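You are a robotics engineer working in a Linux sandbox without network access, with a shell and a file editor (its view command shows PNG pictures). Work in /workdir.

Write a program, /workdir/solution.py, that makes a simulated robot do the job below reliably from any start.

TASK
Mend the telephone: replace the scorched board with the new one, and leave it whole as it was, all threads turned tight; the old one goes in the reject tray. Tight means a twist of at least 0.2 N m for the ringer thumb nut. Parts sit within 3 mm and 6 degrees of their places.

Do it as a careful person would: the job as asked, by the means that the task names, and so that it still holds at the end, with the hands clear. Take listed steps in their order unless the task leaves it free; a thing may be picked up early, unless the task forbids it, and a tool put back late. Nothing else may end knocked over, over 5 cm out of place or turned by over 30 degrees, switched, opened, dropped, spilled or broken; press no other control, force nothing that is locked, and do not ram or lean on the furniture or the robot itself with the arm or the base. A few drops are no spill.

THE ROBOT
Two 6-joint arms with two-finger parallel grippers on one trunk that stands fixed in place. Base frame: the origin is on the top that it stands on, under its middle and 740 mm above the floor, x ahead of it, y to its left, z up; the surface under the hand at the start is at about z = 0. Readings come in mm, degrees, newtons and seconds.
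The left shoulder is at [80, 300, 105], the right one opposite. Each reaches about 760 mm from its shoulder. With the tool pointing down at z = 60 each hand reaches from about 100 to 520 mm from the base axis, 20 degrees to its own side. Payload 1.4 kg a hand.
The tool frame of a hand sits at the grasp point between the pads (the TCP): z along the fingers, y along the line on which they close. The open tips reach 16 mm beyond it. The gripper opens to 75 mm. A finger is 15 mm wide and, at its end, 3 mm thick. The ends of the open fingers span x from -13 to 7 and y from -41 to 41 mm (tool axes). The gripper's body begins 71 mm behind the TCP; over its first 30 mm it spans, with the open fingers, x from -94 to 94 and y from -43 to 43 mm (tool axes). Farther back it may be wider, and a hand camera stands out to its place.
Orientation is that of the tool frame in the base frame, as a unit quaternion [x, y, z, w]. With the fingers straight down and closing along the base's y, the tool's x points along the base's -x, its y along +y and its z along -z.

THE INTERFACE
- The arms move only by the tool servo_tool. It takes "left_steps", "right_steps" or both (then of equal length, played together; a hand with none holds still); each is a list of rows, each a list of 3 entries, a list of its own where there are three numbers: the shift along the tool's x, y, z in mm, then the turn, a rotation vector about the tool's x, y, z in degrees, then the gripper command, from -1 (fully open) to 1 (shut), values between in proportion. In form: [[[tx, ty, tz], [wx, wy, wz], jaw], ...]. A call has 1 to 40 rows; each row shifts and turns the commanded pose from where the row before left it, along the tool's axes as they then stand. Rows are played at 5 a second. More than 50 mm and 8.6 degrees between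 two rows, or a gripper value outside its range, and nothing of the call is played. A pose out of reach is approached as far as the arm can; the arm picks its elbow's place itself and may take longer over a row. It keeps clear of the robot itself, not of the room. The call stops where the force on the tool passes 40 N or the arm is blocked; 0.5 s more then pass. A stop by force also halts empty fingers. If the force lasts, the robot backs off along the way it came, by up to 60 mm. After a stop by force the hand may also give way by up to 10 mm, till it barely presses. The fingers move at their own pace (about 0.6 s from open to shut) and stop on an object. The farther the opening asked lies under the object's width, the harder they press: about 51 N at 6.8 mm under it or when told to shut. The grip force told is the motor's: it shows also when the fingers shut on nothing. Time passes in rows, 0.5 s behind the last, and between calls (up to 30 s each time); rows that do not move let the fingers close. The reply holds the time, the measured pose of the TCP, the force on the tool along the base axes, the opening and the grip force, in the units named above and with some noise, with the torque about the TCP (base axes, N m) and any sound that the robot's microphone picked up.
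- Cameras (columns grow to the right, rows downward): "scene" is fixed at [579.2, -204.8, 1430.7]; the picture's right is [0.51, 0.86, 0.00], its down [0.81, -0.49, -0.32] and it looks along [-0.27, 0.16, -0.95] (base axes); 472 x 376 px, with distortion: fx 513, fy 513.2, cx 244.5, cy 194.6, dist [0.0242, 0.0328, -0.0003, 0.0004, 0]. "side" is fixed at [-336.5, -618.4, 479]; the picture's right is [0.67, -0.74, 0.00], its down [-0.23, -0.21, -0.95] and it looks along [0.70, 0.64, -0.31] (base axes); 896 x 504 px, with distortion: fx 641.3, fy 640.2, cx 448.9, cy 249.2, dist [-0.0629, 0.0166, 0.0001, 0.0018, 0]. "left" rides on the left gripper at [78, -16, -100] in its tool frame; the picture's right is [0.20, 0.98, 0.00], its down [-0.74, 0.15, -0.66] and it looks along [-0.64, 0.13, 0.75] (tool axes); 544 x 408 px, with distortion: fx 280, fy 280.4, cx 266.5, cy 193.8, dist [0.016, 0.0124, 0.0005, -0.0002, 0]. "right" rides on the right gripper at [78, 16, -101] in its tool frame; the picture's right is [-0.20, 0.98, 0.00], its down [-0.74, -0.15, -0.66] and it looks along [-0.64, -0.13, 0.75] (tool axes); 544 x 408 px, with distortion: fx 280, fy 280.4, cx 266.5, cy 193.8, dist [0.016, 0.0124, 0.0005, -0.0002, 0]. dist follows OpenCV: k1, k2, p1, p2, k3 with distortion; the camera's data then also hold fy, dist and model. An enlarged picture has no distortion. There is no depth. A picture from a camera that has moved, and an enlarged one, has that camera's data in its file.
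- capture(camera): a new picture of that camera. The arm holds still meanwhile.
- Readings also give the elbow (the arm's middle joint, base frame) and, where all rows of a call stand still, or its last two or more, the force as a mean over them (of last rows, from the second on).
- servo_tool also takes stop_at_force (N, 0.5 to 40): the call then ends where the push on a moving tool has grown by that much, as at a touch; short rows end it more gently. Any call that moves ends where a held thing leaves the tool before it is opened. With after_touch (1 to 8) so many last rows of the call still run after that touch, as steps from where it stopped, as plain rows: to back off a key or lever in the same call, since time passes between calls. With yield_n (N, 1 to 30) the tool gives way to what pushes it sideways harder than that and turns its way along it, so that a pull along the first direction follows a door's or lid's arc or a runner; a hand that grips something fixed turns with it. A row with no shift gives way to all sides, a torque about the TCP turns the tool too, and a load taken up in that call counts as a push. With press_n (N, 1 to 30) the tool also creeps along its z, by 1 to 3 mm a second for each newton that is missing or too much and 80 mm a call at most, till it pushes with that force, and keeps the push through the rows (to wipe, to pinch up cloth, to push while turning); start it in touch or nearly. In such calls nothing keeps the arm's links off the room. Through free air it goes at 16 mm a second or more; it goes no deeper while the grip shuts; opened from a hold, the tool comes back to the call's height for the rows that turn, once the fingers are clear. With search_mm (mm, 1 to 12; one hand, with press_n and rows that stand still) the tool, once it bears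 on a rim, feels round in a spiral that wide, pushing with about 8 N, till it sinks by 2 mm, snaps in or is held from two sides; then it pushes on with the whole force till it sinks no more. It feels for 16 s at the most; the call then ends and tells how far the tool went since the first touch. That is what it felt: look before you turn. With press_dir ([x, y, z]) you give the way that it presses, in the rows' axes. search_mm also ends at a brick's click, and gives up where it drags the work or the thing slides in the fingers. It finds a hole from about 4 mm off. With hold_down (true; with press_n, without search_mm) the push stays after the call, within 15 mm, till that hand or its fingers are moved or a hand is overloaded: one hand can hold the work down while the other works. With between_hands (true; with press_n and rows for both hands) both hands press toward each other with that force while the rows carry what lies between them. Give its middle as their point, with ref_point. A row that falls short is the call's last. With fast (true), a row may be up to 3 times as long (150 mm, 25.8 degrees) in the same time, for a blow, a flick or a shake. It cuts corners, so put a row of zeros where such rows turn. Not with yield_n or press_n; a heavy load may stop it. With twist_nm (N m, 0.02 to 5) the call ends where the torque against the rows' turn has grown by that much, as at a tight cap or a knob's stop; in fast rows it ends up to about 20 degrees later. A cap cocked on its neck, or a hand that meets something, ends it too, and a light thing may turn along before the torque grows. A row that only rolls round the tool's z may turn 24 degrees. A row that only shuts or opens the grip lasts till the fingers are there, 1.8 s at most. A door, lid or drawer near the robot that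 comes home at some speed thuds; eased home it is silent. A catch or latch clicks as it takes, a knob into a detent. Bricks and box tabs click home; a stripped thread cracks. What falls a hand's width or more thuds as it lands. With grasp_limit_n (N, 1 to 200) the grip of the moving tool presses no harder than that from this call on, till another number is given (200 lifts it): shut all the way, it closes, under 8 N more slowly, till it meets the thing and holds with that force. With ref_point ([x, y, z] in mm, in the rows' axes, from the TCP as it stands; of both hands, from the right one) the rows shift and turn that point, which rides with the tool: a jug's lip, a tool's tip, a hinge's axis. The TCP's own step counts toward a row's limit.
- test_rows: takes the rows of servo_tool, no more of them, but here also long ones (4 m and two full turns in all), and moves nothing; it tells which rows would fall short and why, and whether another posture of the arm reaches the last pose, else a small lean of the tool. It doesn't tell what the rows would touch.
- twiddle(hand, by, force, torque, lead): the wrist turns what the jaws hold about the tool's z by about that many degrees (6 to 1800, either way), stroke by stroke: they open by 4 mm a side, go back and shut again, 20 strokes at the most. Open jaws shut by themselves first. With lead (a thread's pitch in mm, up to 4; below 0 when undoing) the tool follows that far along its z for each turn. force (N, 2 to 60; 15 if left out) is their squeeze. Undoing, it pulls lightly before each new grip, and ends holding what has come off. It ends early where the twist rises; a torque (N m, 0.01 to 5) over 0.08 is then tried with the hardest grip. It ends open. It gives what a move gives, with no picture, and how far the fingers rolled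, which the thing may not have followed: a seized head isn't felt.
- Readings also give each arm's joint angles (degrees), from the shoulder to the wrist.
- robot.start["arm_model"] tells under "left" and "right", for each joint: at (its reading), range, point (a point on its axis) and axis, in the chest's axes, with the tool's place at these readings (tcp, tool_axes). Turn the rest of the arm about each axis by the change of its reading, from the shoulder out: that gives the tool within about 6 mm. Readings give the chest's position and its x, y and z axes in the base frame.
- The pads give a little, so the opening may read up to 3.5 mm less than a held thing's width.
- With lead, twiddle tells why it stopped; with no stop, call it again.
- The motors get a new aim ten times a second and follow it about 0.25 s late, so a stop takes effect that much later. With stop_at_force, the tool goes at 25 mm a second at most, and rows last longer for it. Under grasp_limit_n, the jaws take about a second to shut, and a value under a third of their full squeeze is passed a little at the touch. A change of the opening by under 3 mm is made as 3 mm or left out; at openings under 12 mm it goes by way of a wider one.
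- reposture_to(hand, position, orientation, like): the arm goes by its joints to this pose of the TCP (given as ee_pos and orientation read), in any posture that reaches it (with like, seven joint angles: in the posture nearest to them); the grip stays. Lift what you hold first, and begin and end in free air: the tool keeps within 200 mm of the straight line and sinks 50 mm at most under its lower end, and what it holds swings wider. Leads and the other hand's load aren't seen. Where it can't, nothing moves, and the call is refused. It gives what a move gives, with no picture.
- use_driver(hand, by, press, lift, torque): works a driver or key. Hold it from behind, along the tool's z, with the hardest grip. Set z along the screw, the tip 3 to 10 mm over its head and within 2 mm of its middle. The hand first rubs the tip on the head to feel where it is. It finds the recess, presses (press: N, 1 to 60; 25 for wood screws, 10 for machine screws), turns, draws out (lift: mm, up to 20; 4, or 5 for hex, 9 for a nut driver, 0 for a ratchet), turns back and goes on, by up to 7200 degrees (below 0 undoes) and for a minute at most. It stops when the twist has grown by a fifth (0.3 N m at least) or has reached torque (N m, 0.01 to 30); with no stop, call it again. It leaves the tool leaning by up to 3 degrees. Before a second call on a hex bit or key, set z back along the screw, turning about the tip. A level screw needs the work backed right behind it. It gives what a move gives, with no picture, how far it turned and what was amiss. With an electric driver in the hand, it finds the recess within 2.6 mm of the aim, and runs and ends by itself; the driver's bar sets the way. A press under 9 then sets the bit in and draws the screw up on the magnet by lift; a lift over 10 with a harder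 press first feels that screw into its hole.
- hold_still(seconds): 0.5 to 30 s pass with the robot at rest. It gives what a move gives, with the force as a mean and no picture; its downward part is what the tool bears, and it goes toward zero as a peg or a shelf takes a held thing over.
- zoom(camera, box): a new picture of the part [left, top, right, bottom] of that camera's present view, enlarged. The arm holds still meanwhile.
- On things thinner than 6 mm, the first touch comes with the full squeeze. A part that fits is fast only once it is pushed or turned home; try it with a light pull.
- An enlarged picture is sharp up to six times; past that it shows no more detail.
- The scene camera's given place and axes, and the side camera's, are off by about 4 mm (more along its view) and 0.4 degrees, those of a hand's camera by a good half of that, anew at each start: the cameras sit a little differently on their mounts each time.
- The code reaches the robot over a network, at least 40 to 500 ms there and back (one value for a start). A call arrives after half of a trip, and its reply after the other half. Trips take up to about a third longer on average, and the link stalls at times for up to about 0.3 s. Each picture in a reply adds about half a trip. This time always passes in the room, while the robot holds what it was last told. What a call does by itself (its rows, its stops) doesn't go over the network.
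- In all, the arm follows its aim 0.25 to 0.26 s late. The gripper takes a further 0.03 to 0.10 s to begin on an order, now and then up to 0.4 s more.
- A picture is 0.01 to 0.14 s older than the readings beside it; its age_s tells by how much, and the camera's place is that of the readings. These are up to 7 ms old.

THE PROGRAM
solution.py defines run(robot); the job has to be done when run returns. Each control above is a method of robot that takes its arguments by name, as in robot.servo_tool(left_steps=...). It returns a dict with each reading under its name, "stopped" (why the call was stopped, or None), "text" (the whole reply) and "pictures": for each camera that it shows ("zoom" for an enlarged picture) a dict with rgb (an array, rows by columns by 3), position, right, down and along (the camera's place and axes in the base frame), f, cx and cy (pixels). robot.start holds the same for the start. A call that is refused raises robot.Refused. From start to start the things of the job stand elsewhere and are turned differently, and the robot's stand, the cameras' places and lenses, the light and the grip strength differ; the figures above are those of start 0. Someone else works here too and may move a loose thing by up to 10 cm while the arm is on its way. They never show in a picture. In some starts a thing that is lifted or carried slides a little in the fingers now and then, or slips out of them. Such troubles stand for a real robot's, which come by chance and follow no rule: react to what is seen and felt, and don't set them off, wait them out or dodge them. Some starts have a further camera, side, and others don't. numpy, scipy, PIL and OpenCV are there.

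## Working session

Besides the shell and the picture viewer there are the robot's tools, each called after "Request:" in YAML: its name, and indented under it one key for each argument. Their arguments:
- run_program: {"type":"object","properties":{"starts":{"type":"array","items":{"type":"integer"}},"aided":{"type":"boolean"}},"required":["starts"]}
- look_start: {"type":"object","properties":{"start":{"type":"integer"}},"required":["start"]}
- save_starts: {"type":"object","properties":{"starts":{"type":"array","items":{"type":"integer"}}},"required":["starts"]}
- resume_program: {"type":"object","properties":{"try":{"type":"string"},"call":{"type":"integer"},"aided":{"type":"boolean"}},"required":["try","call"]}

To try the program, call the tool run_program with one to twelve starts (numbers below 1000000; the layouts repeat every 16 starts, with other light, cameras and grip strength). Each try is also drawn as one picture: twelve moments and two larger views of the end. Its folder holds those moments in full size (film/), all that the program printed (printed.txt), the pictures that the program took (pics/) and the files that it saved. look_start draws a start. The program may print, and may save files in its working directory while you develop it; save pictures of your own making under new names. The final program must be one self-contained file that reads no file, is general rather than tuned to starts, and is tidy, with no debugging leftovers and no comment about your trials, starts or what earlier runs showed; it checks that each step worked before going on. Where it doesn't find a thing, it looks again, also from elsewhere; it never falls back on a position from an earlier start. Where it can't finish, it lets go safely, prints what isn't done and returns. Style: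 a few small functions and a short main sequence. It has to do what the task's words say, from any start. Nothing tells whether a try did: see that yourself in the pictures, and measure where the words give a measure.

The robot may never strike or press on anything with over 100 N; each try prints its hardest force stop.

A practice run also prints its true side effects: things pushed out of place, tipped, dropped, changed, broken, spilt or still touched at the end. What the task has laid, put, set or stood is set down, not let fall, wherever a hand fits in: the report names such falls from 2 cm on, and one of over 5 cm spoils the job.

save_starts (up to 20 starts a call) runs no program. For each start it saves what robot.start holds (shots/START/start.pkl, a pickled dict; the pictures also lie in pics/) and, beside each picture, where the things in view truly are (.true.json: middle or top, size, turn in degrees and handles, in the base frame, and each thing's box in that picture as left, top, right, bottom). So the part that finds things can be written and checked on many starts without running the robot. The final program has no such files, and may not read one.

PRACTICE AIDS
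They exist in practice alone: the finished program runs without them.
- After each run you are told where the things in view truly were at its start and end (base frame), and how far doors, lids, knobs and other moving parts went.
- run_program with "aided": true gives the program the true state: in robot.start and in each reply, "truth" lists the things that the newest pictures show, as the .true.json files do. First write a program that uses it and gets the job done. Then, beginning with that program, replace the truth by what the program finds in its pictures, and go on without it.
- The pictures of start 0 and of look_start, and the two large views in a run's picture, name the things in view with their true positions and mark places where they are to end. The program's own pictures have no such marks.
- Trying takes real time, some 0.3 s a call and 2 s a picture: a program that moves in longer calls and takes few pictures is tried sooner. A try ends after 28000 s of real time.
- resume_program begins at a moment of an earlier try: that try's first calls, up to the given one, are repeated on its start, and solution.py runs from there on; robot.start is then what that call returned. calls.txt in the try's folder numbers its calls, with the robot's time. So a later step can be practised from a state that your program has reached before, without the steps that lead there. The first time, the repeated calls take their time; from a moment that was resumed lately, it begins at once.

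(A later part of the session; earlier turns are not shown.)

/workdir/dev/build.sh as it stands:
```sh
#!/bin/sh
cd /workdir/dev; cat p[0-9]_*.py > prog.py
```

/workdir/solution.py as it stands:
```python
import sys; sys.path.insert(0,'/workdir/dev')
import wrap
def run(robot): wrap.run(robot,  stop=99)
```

View /tmp/a.png

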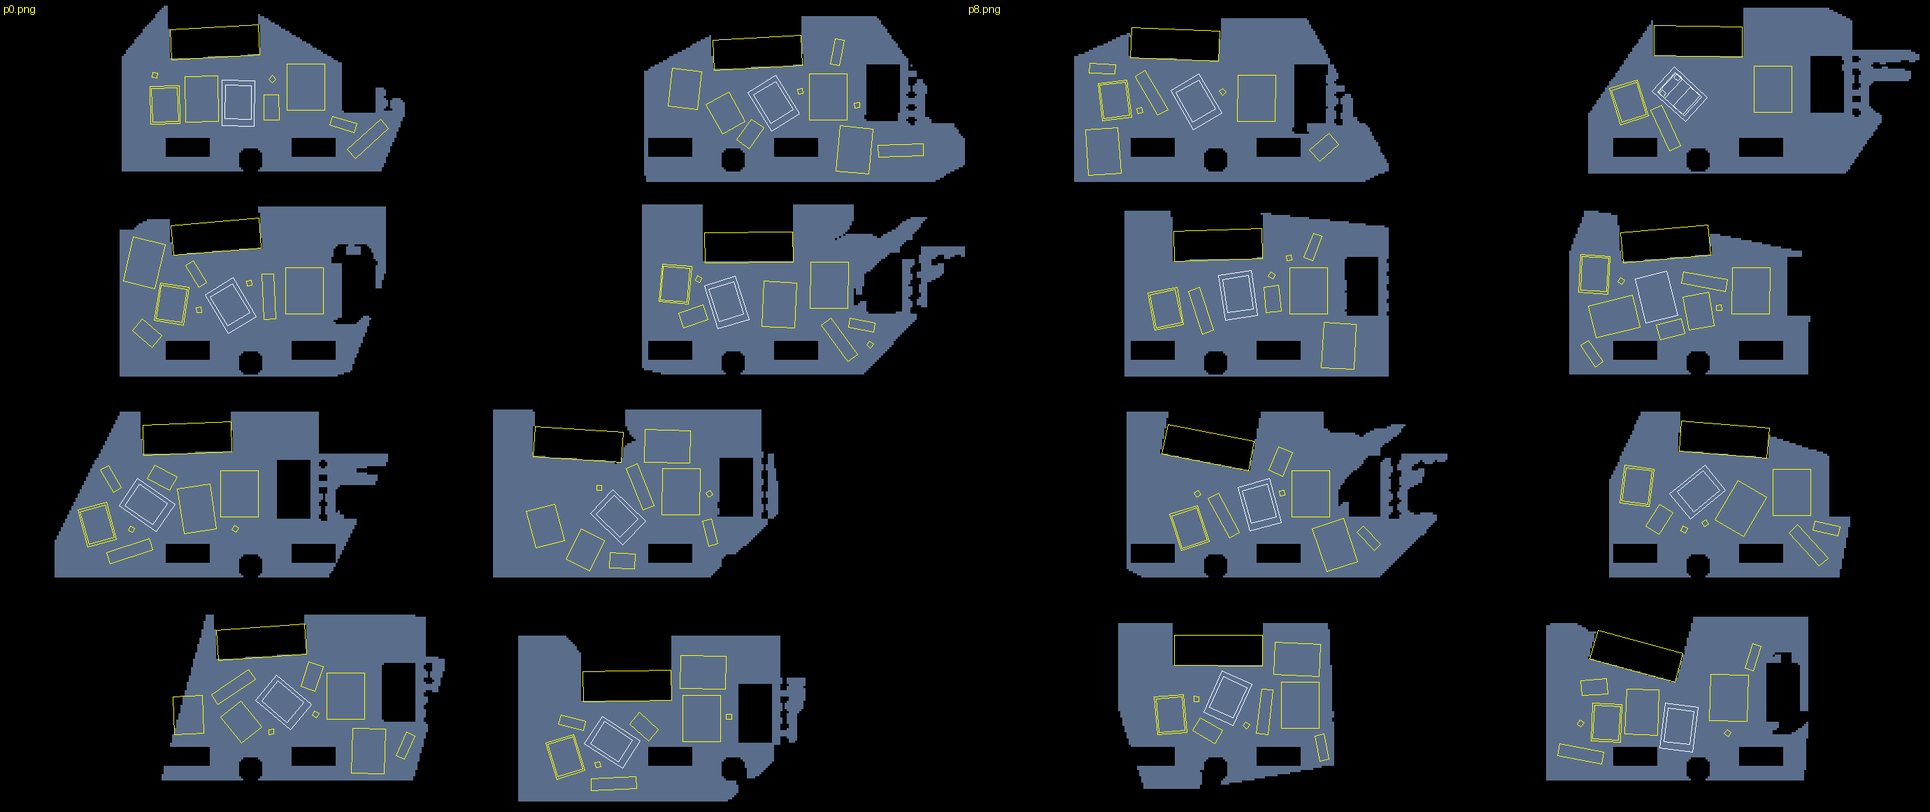

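```bash
cd /workdir; ls; ls dev | head -100; wc dev/p*.py; cat dev/res.sh; cat dev/tp.sh; ls runs | tail -15
```

```text
dev
dev_bak_ctx5
pics
runs
shots
solution.py
start0
v1_solution.py
__pycache__
ba.py
ba2.py
bench0.pkl
bench1.pkl
bench10.pkl
bench11.pkl
bench12.pkl
bench13.pkl
bench14.pkl
bench15.pkl
bench2.pkl
bench3.pkl
bench4.pkl
bench5.pkl
bench6.pkl
bench7.pkl
bench8.pkl
bench9.pkl
big.py
build.sh
dv.py
e1.py
e2.py
e3.py
e4.py
e5.py
e6.py
e7.py
e8.py
ed.py
h.py
lg.sh
models.py
mont.py
old_bench
p1_vision.py
p2_models.py
p3_arm.py
p4_bench.py
p5_plan.py
p6_skills.py
params.json
prog.py
res.sh
t1.py
t10.py
t11.py
t12.py
t13.py
t14.py
t15.py
t16.py
t17.py
t18.py
t19.py
t2.py
t20.py
t21.py
t22.py
t23.py
t24.py
t25.py
t26.py
t27.py
t28.py
t29.py
t3.py
t30.py
t31.py
t4.py
t40.py
t41.py
t42.py
t43.py
t44.py
t45.py
t46.py
t47.py
t48.py
t49.py
t5.py
t50.py
t51.py
t52.py
t53.py
t54.py
t55.py
t55.sh
t56.py
t57.py
t58.py
t59.py
t6.py
t60.py
t61.py
t62.py
t63.py
t64.py
t65.py
   418   2760  20776 dev/p1_vision.py
   124   1003   6804 dev/p2_models.py
   224   1582  11928 dev/p3_arm.py
   175   1230   9756 dev/p4_bench.py
   368   2952  21245 dev/p5_plan.py
   698   4135  32502 dev/p6_skills.py
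  2007  13662 103011 dev/prog.py
  4014  27324 206022 total
#!/bin/sh
# res.sh run step stop
R="'/workdir/runs/$1/state$2.pkl',"
cat > /workdir/solution.py <<F
import sys; sys.path.insert(0,'/workdir/dev')
import wrap
def run(robot): wrap.run(robot, ${1:+"$R"} stop=${3:-99})
F
cd /workdir/dev; sh build.sh
[ -n "$1" ] && grep "STEP $2 " /workdir/runs/$1/log.txt
true
export OMP_NUM_THREADS=1 OPENBLAS_NUM_THREADS=1
(python3 tp.py 0 1 2 3 4 5 6 7 > /tmp/o1 2>&1 & python3 tp.py 8 9 10 11 12 13 14 15 > /tmp/o2 2>&1; wait); cat /tmp/o1 /tmp/o2; python3 mont.py 2 0.7 /tmp/p0.png /tmp/p8.png
044_start57
044_start58
044_start59
045_start49
045_start50
045_start54
045_start58
045_start60
045_start61
045_start62
045_start63
045_start64
045_start65
045_start66
045_start67
```

```bash
cd /workdir; cat dev/p5_plan.py
```

```text
# ---------------------------------------------------------------- choosing grips, places and ways

PAD = np.array([-3, 0, 10])
BOARD_GRIPS = [((0, 7.8, 13), heading, 27.7 if heading % 180 else 21.5, 44) for heading in (0, 90, 180, 270)]
NUT_HEAD, NUT_WIDTH, NUT_WIDE = (0, 0, 30), 23.5, 44
NUT_GRIPS = [(NUT_HEAD, heading, NUT_WIDTH, NUT_WIDE) for heading in range(0, 360, 60)]
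# Where the pads touch, the hand's heading, the thing's width there, and how wide the jaws open for it.
GRIPS = {"handset": [((0, 0, 34), heading, 34.4, 52) for heading in (0, 180)],
         "housing": [((0, 52, 72), heading, 21.3, 32) for heading in (0, 180)],
         "keypad": [((0, 0, 17), heading, 55.2, 72) for heading in (90, 270)],
         "ringer": [((x, 0, 11), heading, 41, 54) for x in (-22.4, 22.4) for heading in (0, 180)],
         "scorched board": BOARD_GRIPS, "new board": BOARD_GRIPS, "left nut": NUT_GRIPS, "right nut": NUT_GRIPS}
# Further pinches for a thing that has toppled or lies far off: the pads' frame, whose y they close along, the width and the opening.
PINCHES = {"handset": [(frame((x, 0, 9), 90), 56, 70) for x in (-79, 79)],
           "ringer": [(frame((x, 0, 11.5)) @ spin(0, 90), 23, 36) for x in (-22.4, 22.4)],
           "keypad": [(frame((0, y, 16), 90), 55.2, 72) for y in (-22, 24)], "housing": [(frame((x, 52, 75)), 21.3, 32) for x in (-13, 13)],
           **dict.fromkeys(NUTS, [(frame((-3, 0, 17.5)) @ spin(0, 90), 35, 55), (frame((0, 0, 14)), 13.4, 34)])}
TAKEN_OFF = ("handset", "housing", "keypad", *NUTS, "ringer", "scorched board")
BULKY_FIRST = ("scorched board", "new board", "housing", "handset", "keypad", "ringer", *NUTS)
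LEAST_LIFT, NEAR, STEEP, STEEPEST, ODD = {"handset": 47, "housing": 58, "keypad": 42}, 18, 30, 48, 99
Grip, Move = namedtuple("Grip", "arm hand width wide tilt"), namedtuple("Move", "cost grip goal")
Sweep = namedtuple("Sweep", "cost low high arm tilt")


def hand_at(point, heading, tilt):
    return tool(point, heading, tilt) @ frame(-PAD)


def grips(bench, name, steepest):
    """The usual ways to hold a thing, with the hand's pose in the thing's frame."""
    tilts = range(-18 if name == "keypad" else 0, 1 + (steepest if "board" in name else STEEP), 6)
    for arm, tilt, (point, heading, width, wide) in product(bench.arms, tilts, GRIPS[name]):
        between_cradles = frame((7 - 0.33 * tilt if name == "housing" else 0, 0, 0))
        yield Grip(arm, hand_at(point, heading, tilt) @ between_cradles, width, wide, tilt)


def odd_grips(bench, name, M):
    """Ways to pinch a thing at this pose from any side, where the fingers fit round it."""
    pinches = [(frame(point, heading), width, wide) for point, heading, width, wide in GRIPS[name] if heading < 180] + PINCHES.get(name, [])
    for arm, (pads, width, wide), heading, tilt in product(bench.arms, pinches, (0, 180), range(0, 360, 9)):
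        grip = Grip(arm, pads @ hand_at((0, 0, 0), heading, tilt), width, wide, ODD)
        if off_table(grip, M) and SHAPES[name].distance(put(drawn_back(grip, np.arange(0, 25, 6)), finger_points(wide))).min() > 2:
            yield grip


def drawn_back(grip, distance):
    """The hand's pose on its way into a grip: from above as the thing stands or, for an odd grip, along the fingers."""
    return grip.hand @ frame(np.multiply.outer(distance, (0, 0, -1.6) if grip.tilt == ODD else grip.hand[2, :3]))


def off_table(grip, M):
    """Whether the open hand keeps clear of the table in its grip on a thing at this pose; in letting go, the tips may touch first."""
    arm, hand = grip.arm, M @ grip.hand
    balls, tips = arm.hand_balls(grip.wide)[:-FINGER_BALLS], put(hand, finger_points(grip.wide))[:, 2].min()
    letting_go = arm.held and np.allclose(grip.hand @ arm.in_hand, np.eye(4))
    return hand[2, 2] < -0.35 and (put(hand, balls[:, :3])[:, 2] - balls[:, 3]).min() > 4 and tips > (-6 if letting_go else 1)


def squeeze_room(bench, name, grip):
    """The least gap between the arm and the things close round this one, on the way into a grip and while the jaws shut."""
    arm, M = grip.arm, bench.poses[name]
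    way_in = np.array([*M @ drawn_back(grip, np.arange(0, 25, 8)), raised(M, 40) @ grip.hand, raised(M, 58) @ grip.hand])
    fingers = np.vstack([*put(way_in, finger_points(grip.wide)), put(way_in[0], finger_points(grip.width))])
    balls = np.vstack([np.pad(fingers, ((0, 0), (0, 1))), arm.balls(arm.posture(way_in[0]))[:-FINGER_BALLS] + (0, 0, 0, 3)])
    return min((shape.distance(put(inv(N), balls[:, :3])) - balls[:, 3]).min() if gap(balls, N, shape.low, shape.high) < 9 else 9
               for shape, N in bench.shapes([name]))


def hover(arm, name, M, hand):
    """The hand's pose over its grip on a thing, or a stack of them: well up or, where reach is short, just clear and leaning outward."""
    best, point = raised(M, np.maximum(73 - M[..., 2, 3], 58)) @ hand, (M @ hand)[..., :3, 3]
    outward = frame(point, np.degrees(np.arctan2(point[..., 1] - arm.foot[1, 3], point[..., 0] - arm.foot[0, 3])))
    for lean in (0, 2, 4, 6, 8):
        short = leeway(arm.posture(best)) < 6
        if short.any():
            leaning = outward @ spin(1, -lean) @ inv(outward) @ M
            lift = M[..., 2, 3] + LEAST_LIFT.get(name, 32) - put(leaning, SHAPES[name].hull)[..., 2].min(-1)
            best = np.where(short[..., None, None], raised(leaning, lift) @ hand, best)
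    return best


def effort(bench, name, grip, poses, among=(), snug=False):
    """How awkward it is to have a thing at each of these poses, all in one attitude, and to lift it; inf where it can't be done.

    Snug is for a thing that has come to lie in a tight place: it rises straight out of it, and the arm does without its margins.
    """
    arm, cost, but = grip.arm, np.full(len(poses), np.inf), (name, "pad", *among)
    if not len(poses) or not off_table(grip, poses[0]):
        return cost
    low, near = arm.posture(poses @ grip.hand), arm.posture(poses @ drawn_back(grip, NEAR))
    clear, high = arm.posture(raised(poses, LEAST_LIFT.get(name, 32)) @ grip.hand), arm.posture(hover(arm, name, poses, grip.hand))
    can, load = leeway(np.array([low, near, high])).min(0) > 3, None if snug else (name, inv(grip.hand))
    if can.any():
        room = np.minimum(bench.room(arm, low[can], None, but, -99), bench.room(arm, high[can], load, but, -99))
        spare, reach = leeway(np.array([low[can], clear[can]])).min(0), norm(poses[can, :2, 3] - arm.foot[:2, 3], axis=1)
        lean = 180 - lean_of(poses[0] @ grip.hand)
        cost[can] = np.clip(14 - spare, 0, 20) / 4 + np.maximum(30 - room, 0) / 10 + reach / 400 + (lean / 25) ** 2
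        cost[can] += np.where(room > (-12 if snug else 6), np.maximum(6 - room, 0) / 2, np.inf)
    return cost


def choose_sweep(bench, name, arm, tilt):
    """The best run of headings, in the telephone's frame, for turning a nut with this arm and tilt."""
    headings, sweeps = np.arange(0, 720, 10), [Sweep(np.inf, 0, 0, arm, tilt)]
    hands = bench.seat(name) @ spin(2, headings) @ hand_at(NUT_HEAD, 0, tilt)
    q = arm.posture(hands)
    spare = np.minimum(leeway(q), leeway(arm.posture(raised(hands, NEAR))))
    can = spare > 5
    if can.any():
        can[can] = bench.room(arm, q[can], None, (*bench.seated, name, "pad"), -99) > 8
    for run in (slice(first, first + count) for first, count in product(range(36), (19, 16, 13, 10, 7))):
        if can[run].all():
            sway, roll = abs(np.diff(q[run, :3], axis=0)).mean(), abs(q[run, 5].mean())
            sweeps.append(Sweep(80 / len(q[run]) + 2 * sway + max(14 - spare[run].min(), 0) / 4 + roll / 100, *headings[run][[0, -1]], arm, tilt))
    return min(sweeps)


def with_turning(bench, name, ways):
    """Of these grips with their efforts, the possible ones; that of a nut comes to include the turning."""
    ways = [way for way in ways if way[0] < np.inf]
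    if name in NUTS:
        turning = {way: choose_sweep(bench, name, *way).cost for way in {(grip.arm, grip.tilt) for _, grip in ways}}
        ways = [(cost + turning[grip.arm, grip.tilt], grip) for cost, grip in ways]
    return [way for way in ways if way[0] < np.inf]


def usable(bench, name, steepest):
    """The grips in which a thing can be had now, each with its effort: easy ones if there are any, else all that can be squeezed in."""
    holder = bench.holder(name)
    if holder:
        return [(0, holder.grip._replace(hand=inv(holder.in_hand)))]
    M, usual, any_way = bench.poses[name], list(grips(bench, name, steepest)), steepest > STEEP
    easy = [] if name in bench.askew else [(effort(bench, name, grip, M[None], bench.pile(name))[0], grip) for grip in usual]
    easy = with_turning(bench, name, easy)
    if easy or name in bench.seated:
        return easy
    snug = [(effort(bench, name, grip, M[None], bench.poses, True)[0], grip) for grip in [*usual, *(odd_grips(bench, name, M) if any_way else ())]]
    snug = [(cost + (grip.tilt == ODD), grip, squeeze_room(bench, name, grip)) for cost, grip in snug if cost < np.inf]
    snug = [(cost + max(6 - room, 0), grip) for cost, grip, room in snug if room > 0.5]
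    return snug if any_way else with_turning(bench, name, snug)


def alike(name, M):
    """The poses in which a thing looks the same as at this one."""
    return M @ spin(2, np.arange(0, 360, 30 if name in NUTS and lean_of(M) < 1 else 360))


def goals_of(bench, name):
    """The poses in which a thing may end, and the things among which it then lies."""
    if name == "scorched board":
        return np.array([bench.poses["tray"] @ frame((0, 0, 4), yaw) for yaw in (0, 180, -12, 12, 168, 192)]), ["tray"]
    return alike(name, bench.seat(name)), bench.seated


def choose_grip(bench, name, goals, among=(), steepest=STEEP):
    """The easiest way to bring a thing to one of the goals in one grip."""
    best = Move(np.inf, None, None)
    for now, grip in usable(bench, name, steepest):
        if now < best.cost:
            cost = now + effort(bench, name, grip, goals, among)
            if cost.min() < best.cost:
                best = Move(cost.min(), grip, goals[cost.argmin()])
    return best


def under(layer, name, poses):
    """The values of a map of the table under a thing, with a row for each of these poses."""
    return sample(layer, (put(poses, SHAPES[name].lattice(20)) - GRID[0, 0])[..., 1::-1] / CELL)


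def free_room(bench, name, poses):
    """How far a thing on the table at each of these poses is from the nearest cell that isn't free."""
    free = bench.headroom > SHAPES[name].high[2]
    for other, M in bench.poses.items():
        if other != name and other != "leaflet":
            free &= ~cells(other, M, 0)
    return under(cv2.distanceTransform(free.astype(np.uint8), cv2.DIST_L2, 5) * CELL - CELL / 2, name, poses).min(1)


def ways_to_stand(name):
    """The attitudes in which a thing can be let go on the table so that it ends upright: level, or leaning too little to topple."""
    shape = SHAPES[name]
    limits = [0, 0] if name in NUTS else np.degrees(np.arctan2(shape.high[1::-1], shape.middle[2])) - 12
    leans = [spin(axis, side * angle) for axis in (0, 1) for angle in np.arange(12, limits[axis], 12) for side in (1, -1)]
    return [np.eye(4)] + [grounded(name, M) for M in leans]


def crampedness(bench, name, spots):
    """The mean effort of taking a thing up a hand's breadth from each of these spots, which is high near walls and the limits of reach."""
    round_about = (frame(hops(88, 7)[1:])[:, None] @ spots).reshape(-1, 4, 4)
    efforts = [effort(bench, name, grip, round_about, bench.poses, True) for grip in grips(bench, name, STEEP)]
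    return np.min(efforts, 0, initial=24).reshape(6, len(spots)).mean(0)


def rate_spots(bench, name, spots, attitude, bringers):
    """Of these spots on the table, the best few for letting a thing go in this attitude, as moves.

    From there it has to be possible to bring the thing to its goal or, if it is left lying, to stand it up.
    """
    room = np.concatenate([free_room(bench, name, some @ attitude) for some in np.array_split(spots, 10)])
    spots, room = spots[room > 8][:700], room[room > 8][:700]
    if not len(spots):
        return []
    cost = np.maximum(25 + 0.4 * SHAPES[name].high[2] - room, 0) / 12 + (np.maximum(26 - room, 0) / 8) ** 2
    cost += norm(spots[:, :3, 3] - bench.poses["base"][:3, 3], axis=1) / 300 + np.maximum(bench.front + 150 - spots[:, 0, 3], 0) / 40
    cost += 30 * under(bench.shunned, name, spots).mean(1)
    if lean_of(attitude) < 45:
        takers = [(effort(bench, name, grip, *goals_of(bench, name)).min(), grip) for grip in grips(bench, name, STEEP)]
        rest, takers = np.eye(4), with_turning(bench, name, takers)
    else:
        rest, takers = attitude, [(0, grip) for grip in odd_grips(bench, name, attitude) if any(off_table(grip, M) for M in ways_to_stand(name))]
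    there, back = (np.reshape([first + effort(bench, name, grip, poses) for first, grip in ways if first < np.inf], (-1, len(spots)))
                   for ways, poses in ((bringers, spots @ attitude), (takers, spots @ rest)))
    cost += there.min(0, initial=np.inf) + back.min(0, initial=25 if rest is attitude else np.inf)
    few = np.argsort(cost)[:min(60, np.isfinite(cost).sum())]
    return [Move(cost[k] + cramped, bringers[there[:, k].argmin()][1], spots[k] @ attitude) for k, cramped in zip(few, crampedness(bench, name, spots[few]))]


def spot_for(bench, name, attitude, bringers, whim):
    """The easiest way to let a thing go in this attitude: sought all over the table, then round the best spots found."""
    reach = np.min([norm(GRID - grip.arm.foot[:3, 3], axis=2) for _, grip in bringers], 0)
    near, moves = bench.chance.choice(GRID[(bench.headroom > 0) & (reach < 620)], 30000), []
    spots = frame(near + bench.chance.uniform(-5, 5, (30000, 3)) * (1, 1, 0), bench.chance.uniform(0, 360, 30000))
    for _ in range(2):
        moves += rate_spots(bench, name, spots, attitude, bringers)
        if not moves:
            return Move(np.inf, None, None)
        moves = sorted(moves, key=lambda move: move.cost + whim * bench.chance.random())[:12]
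        spots = np.array([move.goal @ inv(attitude) for move in moves] * 100)
        spots = spots @ frame(bench.chance.normal(0, (16, 16, 0), (len(spots), 3)), bench.chance.normal(0, 8, len(spots)))
    return moves[0]


def choose_spot(bench, name, whim):
    """The easiest way to put a thing down: upright or, after a fall, as nearly so as the hand can, with the least way left to tip."""
    bringers, best, middle = usable(bench, name, STEEPEST), Move(np.inf, None, None), SHAPES[name].middle
    ways = [((put(M, middle) - middle)[2] / 2, M) for M in ways_to_stand(name)] + [(lean_of(M) / 4, M) for M in rests(name)[1:-1]]
    for drawback, attitude in sorted(ways, key=lambda way: way[0]) if any(grip.tilt == ODD for _, grip in bringers) else ways[:1]:
        able = [(cost + drawback, grip) for cost, grip in bringers if off_table(grip, attitude)]
        if able and min(cost for cost, _ in able) + 4 < best.cost:
            best = min(best, spot_for(bench, name, attitude, able, whim), key=lambda move: move.cost)
    return best


def headroom_left(bench, name, move):
    """How tall a thing may be in each cell if this move is to stay possible."""
    headroom, arm = np.where(cells(name, move.goal, 0), 0, bench.headroom), move.grip.arm
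    for M in (bench.poses.get(name, move.goal), move.goal):
        for *centre, radius in arm.balls(arm.posture(M @ move.grip.hand))[ARM_BALLS:]:
            under = norm(GRID[..., :2] - centre[:2], axis=2) < radius
            headroom[under] = np.minimum(headroom[under], centre[2] - radius - 10)
    return headroom


def needs_regrip(bench, name):
    """Whether a thing has to be put down on the way to its goal; a nut can be started only from a true grip."""
    holder = bench.holder(name)
    if holder and (holder.grip.tilt > STEEP or name in NUTS and has_moved(inv(holder.in_hand), holder.grip.hand, 4.5, 6)):
        return True
    return name in NUTS and name in bench.askew or choose_grip(bench, name, *goals_of(bench, name)).cost > (12 if "board" in name else 99)


def draft(bench, names, whim):
    """A place on the table for each of these things that needs one, or None. A board needs one if no single grip will do."""
    then, places = copy(bench), {}
    for name in sorted(names, key=BULKY_FIRST.index):
        gone = set(names[:names.index(name)])
        then.poses = {**{n: M for n, M in bench.poses.items() if n not in gone}, **{n: M for n, M in places.items() if n in gone}}
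        then.seated = bench.seated - gone
        if "board" not in name or bench.holder(name) or needs_regrip(then, name):
            move = choose_spot(then, name, whim)
            if not move.grip:
                return None
            if name != "new board":
                then.headroom = headroom_left(then, name, move)
            places[name], then.poses[name], then.seated = move.goal, move.goal, then.seated - {name}
        if "board" in name and not bench.holder(name):
            then.headroom = headroom_left(then, name, choose_grip(then, name, *goals_of(then, name)))
    return places


def plan_places(bench, first):
    """Share out the table among this thing and those that have yet to be taken off the telephone."""
    names = [first] + [name for name in TAKEN_OFF if name != first and {name, "scorched board"} <= bench.seated]
    for whim in (0, 2, 4, 6, 8, 10):
        places = draft(bench, names, whim)
        if places is not None:
            bench.places = places
            return
    raise Trouble("there is no room on the table")


def way_aside(bench, name):
    """The move that takes a thing to its place on the table, or to a roomier one close by; failing that, the places are shared out anew."""
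    for anew in (name in bench.askew, True):
        if anew:
            plan_places(bench, name)
        if name in bench.places:
            nearby = frame(hops(4, 37)) @ bench.places[name]
            room = np.minimum(free_room(bench, name, nearby), 16)
            move = choose_grip(bench, name, alike(name, nearby[room.argmax()]), steepest=STEEPEST)
            if move.grip and room.max() > 6:
                return move
    raise Trouble(f"there is no place for the {name}")


def find_way(bench, arm, goal, margin=25):
    """Postures that lead to the goal clear of everything: straight there, or by others tried from both ends, or with a smaller margin."""
    start, load = arm.goal, arm.cargo()
    ends = np.array([start, goal])
    at_ends = bench.room(arm, ends, load)

    def clear(a, b):
        q = finely([a, b], 3)
        needed = np.minimum(margin, (at_ends - 3 + 0.6 * abs(q[:, None, :4] - ends[:, :4]).max(2)).min(1))
        return (bench.room(arm, q, load) > needed).all()

    def extended(ways, via):
        nearest = sorted(ways[1:], key=lambda way: norm(way[-1] - via))[:2]
        return next((way + [via] for way in ways[:1] + nearest if clear(way[-1], via)), None)

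    if clear(start, goal):
        return [goal]
    vias = start + bench.chance.uniform(-0.1, 1.1, (1500, 6)) * (goal - start)
    vias[:, 1:4] += bench.chance.uniform(0, 1, (1500, 1)) * (HOME - vias)[:, 1:4]
    vias += bench.chance.normal(0, 12, vias.shape)
    vias = vias[leeway(vias) > 3]
    vias = vias[bench.room(arm, vias, load) > margin + 3]
    trees = [[start]], [[goal]]
    for via in vias[np.argsort(norm(vias[:, None] - ends, axis=2).sum(1))]:
        out, back = (extended(ways, via) for ways in trees)
        if out and back:
            return out[1:] + back[-2::-1]
        for ways, way in zip(trees, (out, back)):
            ways += [way] if way else []
    if margin < 15:
        raise Trouble(f"there is no clear way for the {arm.side} arm")
    return find_way(bench, arm, goal, margin - 6)


def go_home(bench, arm):
    if abs(arm.q - arm.home).max() > 3:
        arm.follow(find_way(bench, arm, arm.home))


def travel(bench, arm, goal):
    """Bring an arm to a posture, the other one having made room."""
    go_home(bench, bench.arms[arm is bench.arms[0]])
    if leeway(goal) < 0:
        raise Trouble("the place is out of reach")
    arm.follow(find_way(bench, arm, goal), 25 if arm.held else 35)


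def viewpoints(bench, arm, name, near, far):
    """Postures, well clear of everything, in which the hand's camera has a thing in view beyond the fingers."""
    point = put(bench.poses[name], SHAPES[name].middle)
    q = bench.chance.uniform((-40, -35, 40, 30, -25, -100), (40, 50, 140, 84, 25, 100), (40000, 6))
    q[:, 0] += np.degrees(np.arctan2(*(point - arm.foot[:3, 3])[1::-1]))
    hands = arm.pose(q)
    x, y, depth = put(inv(hands @ arm.mount), point).T
    framed = (abs(x) < 0.45 * depth) & (abs(y + 0.32 * depth) < 0.2 * depth) & (depth > near) & (depth < far)
    q = q[framed & (hands[:, 2, 2] < -0.75) & (leeway(q) > 3)]
    q = q[:400][bench.room(arm, q[:400], arm.cargo()) > 40]
    eyes, others = (arm.pose(q) @ arm.mount)[:, :3, 3], bench.shapes((*bench.pile(name), "tray", "pad"))
    hidden = np.any([shape.cast(put(inv(M), point), put(inv(M), eyes)).min(1) < 1 for shape, M in others], 0)
    return q if hidden.all() else q[~hidden]
```

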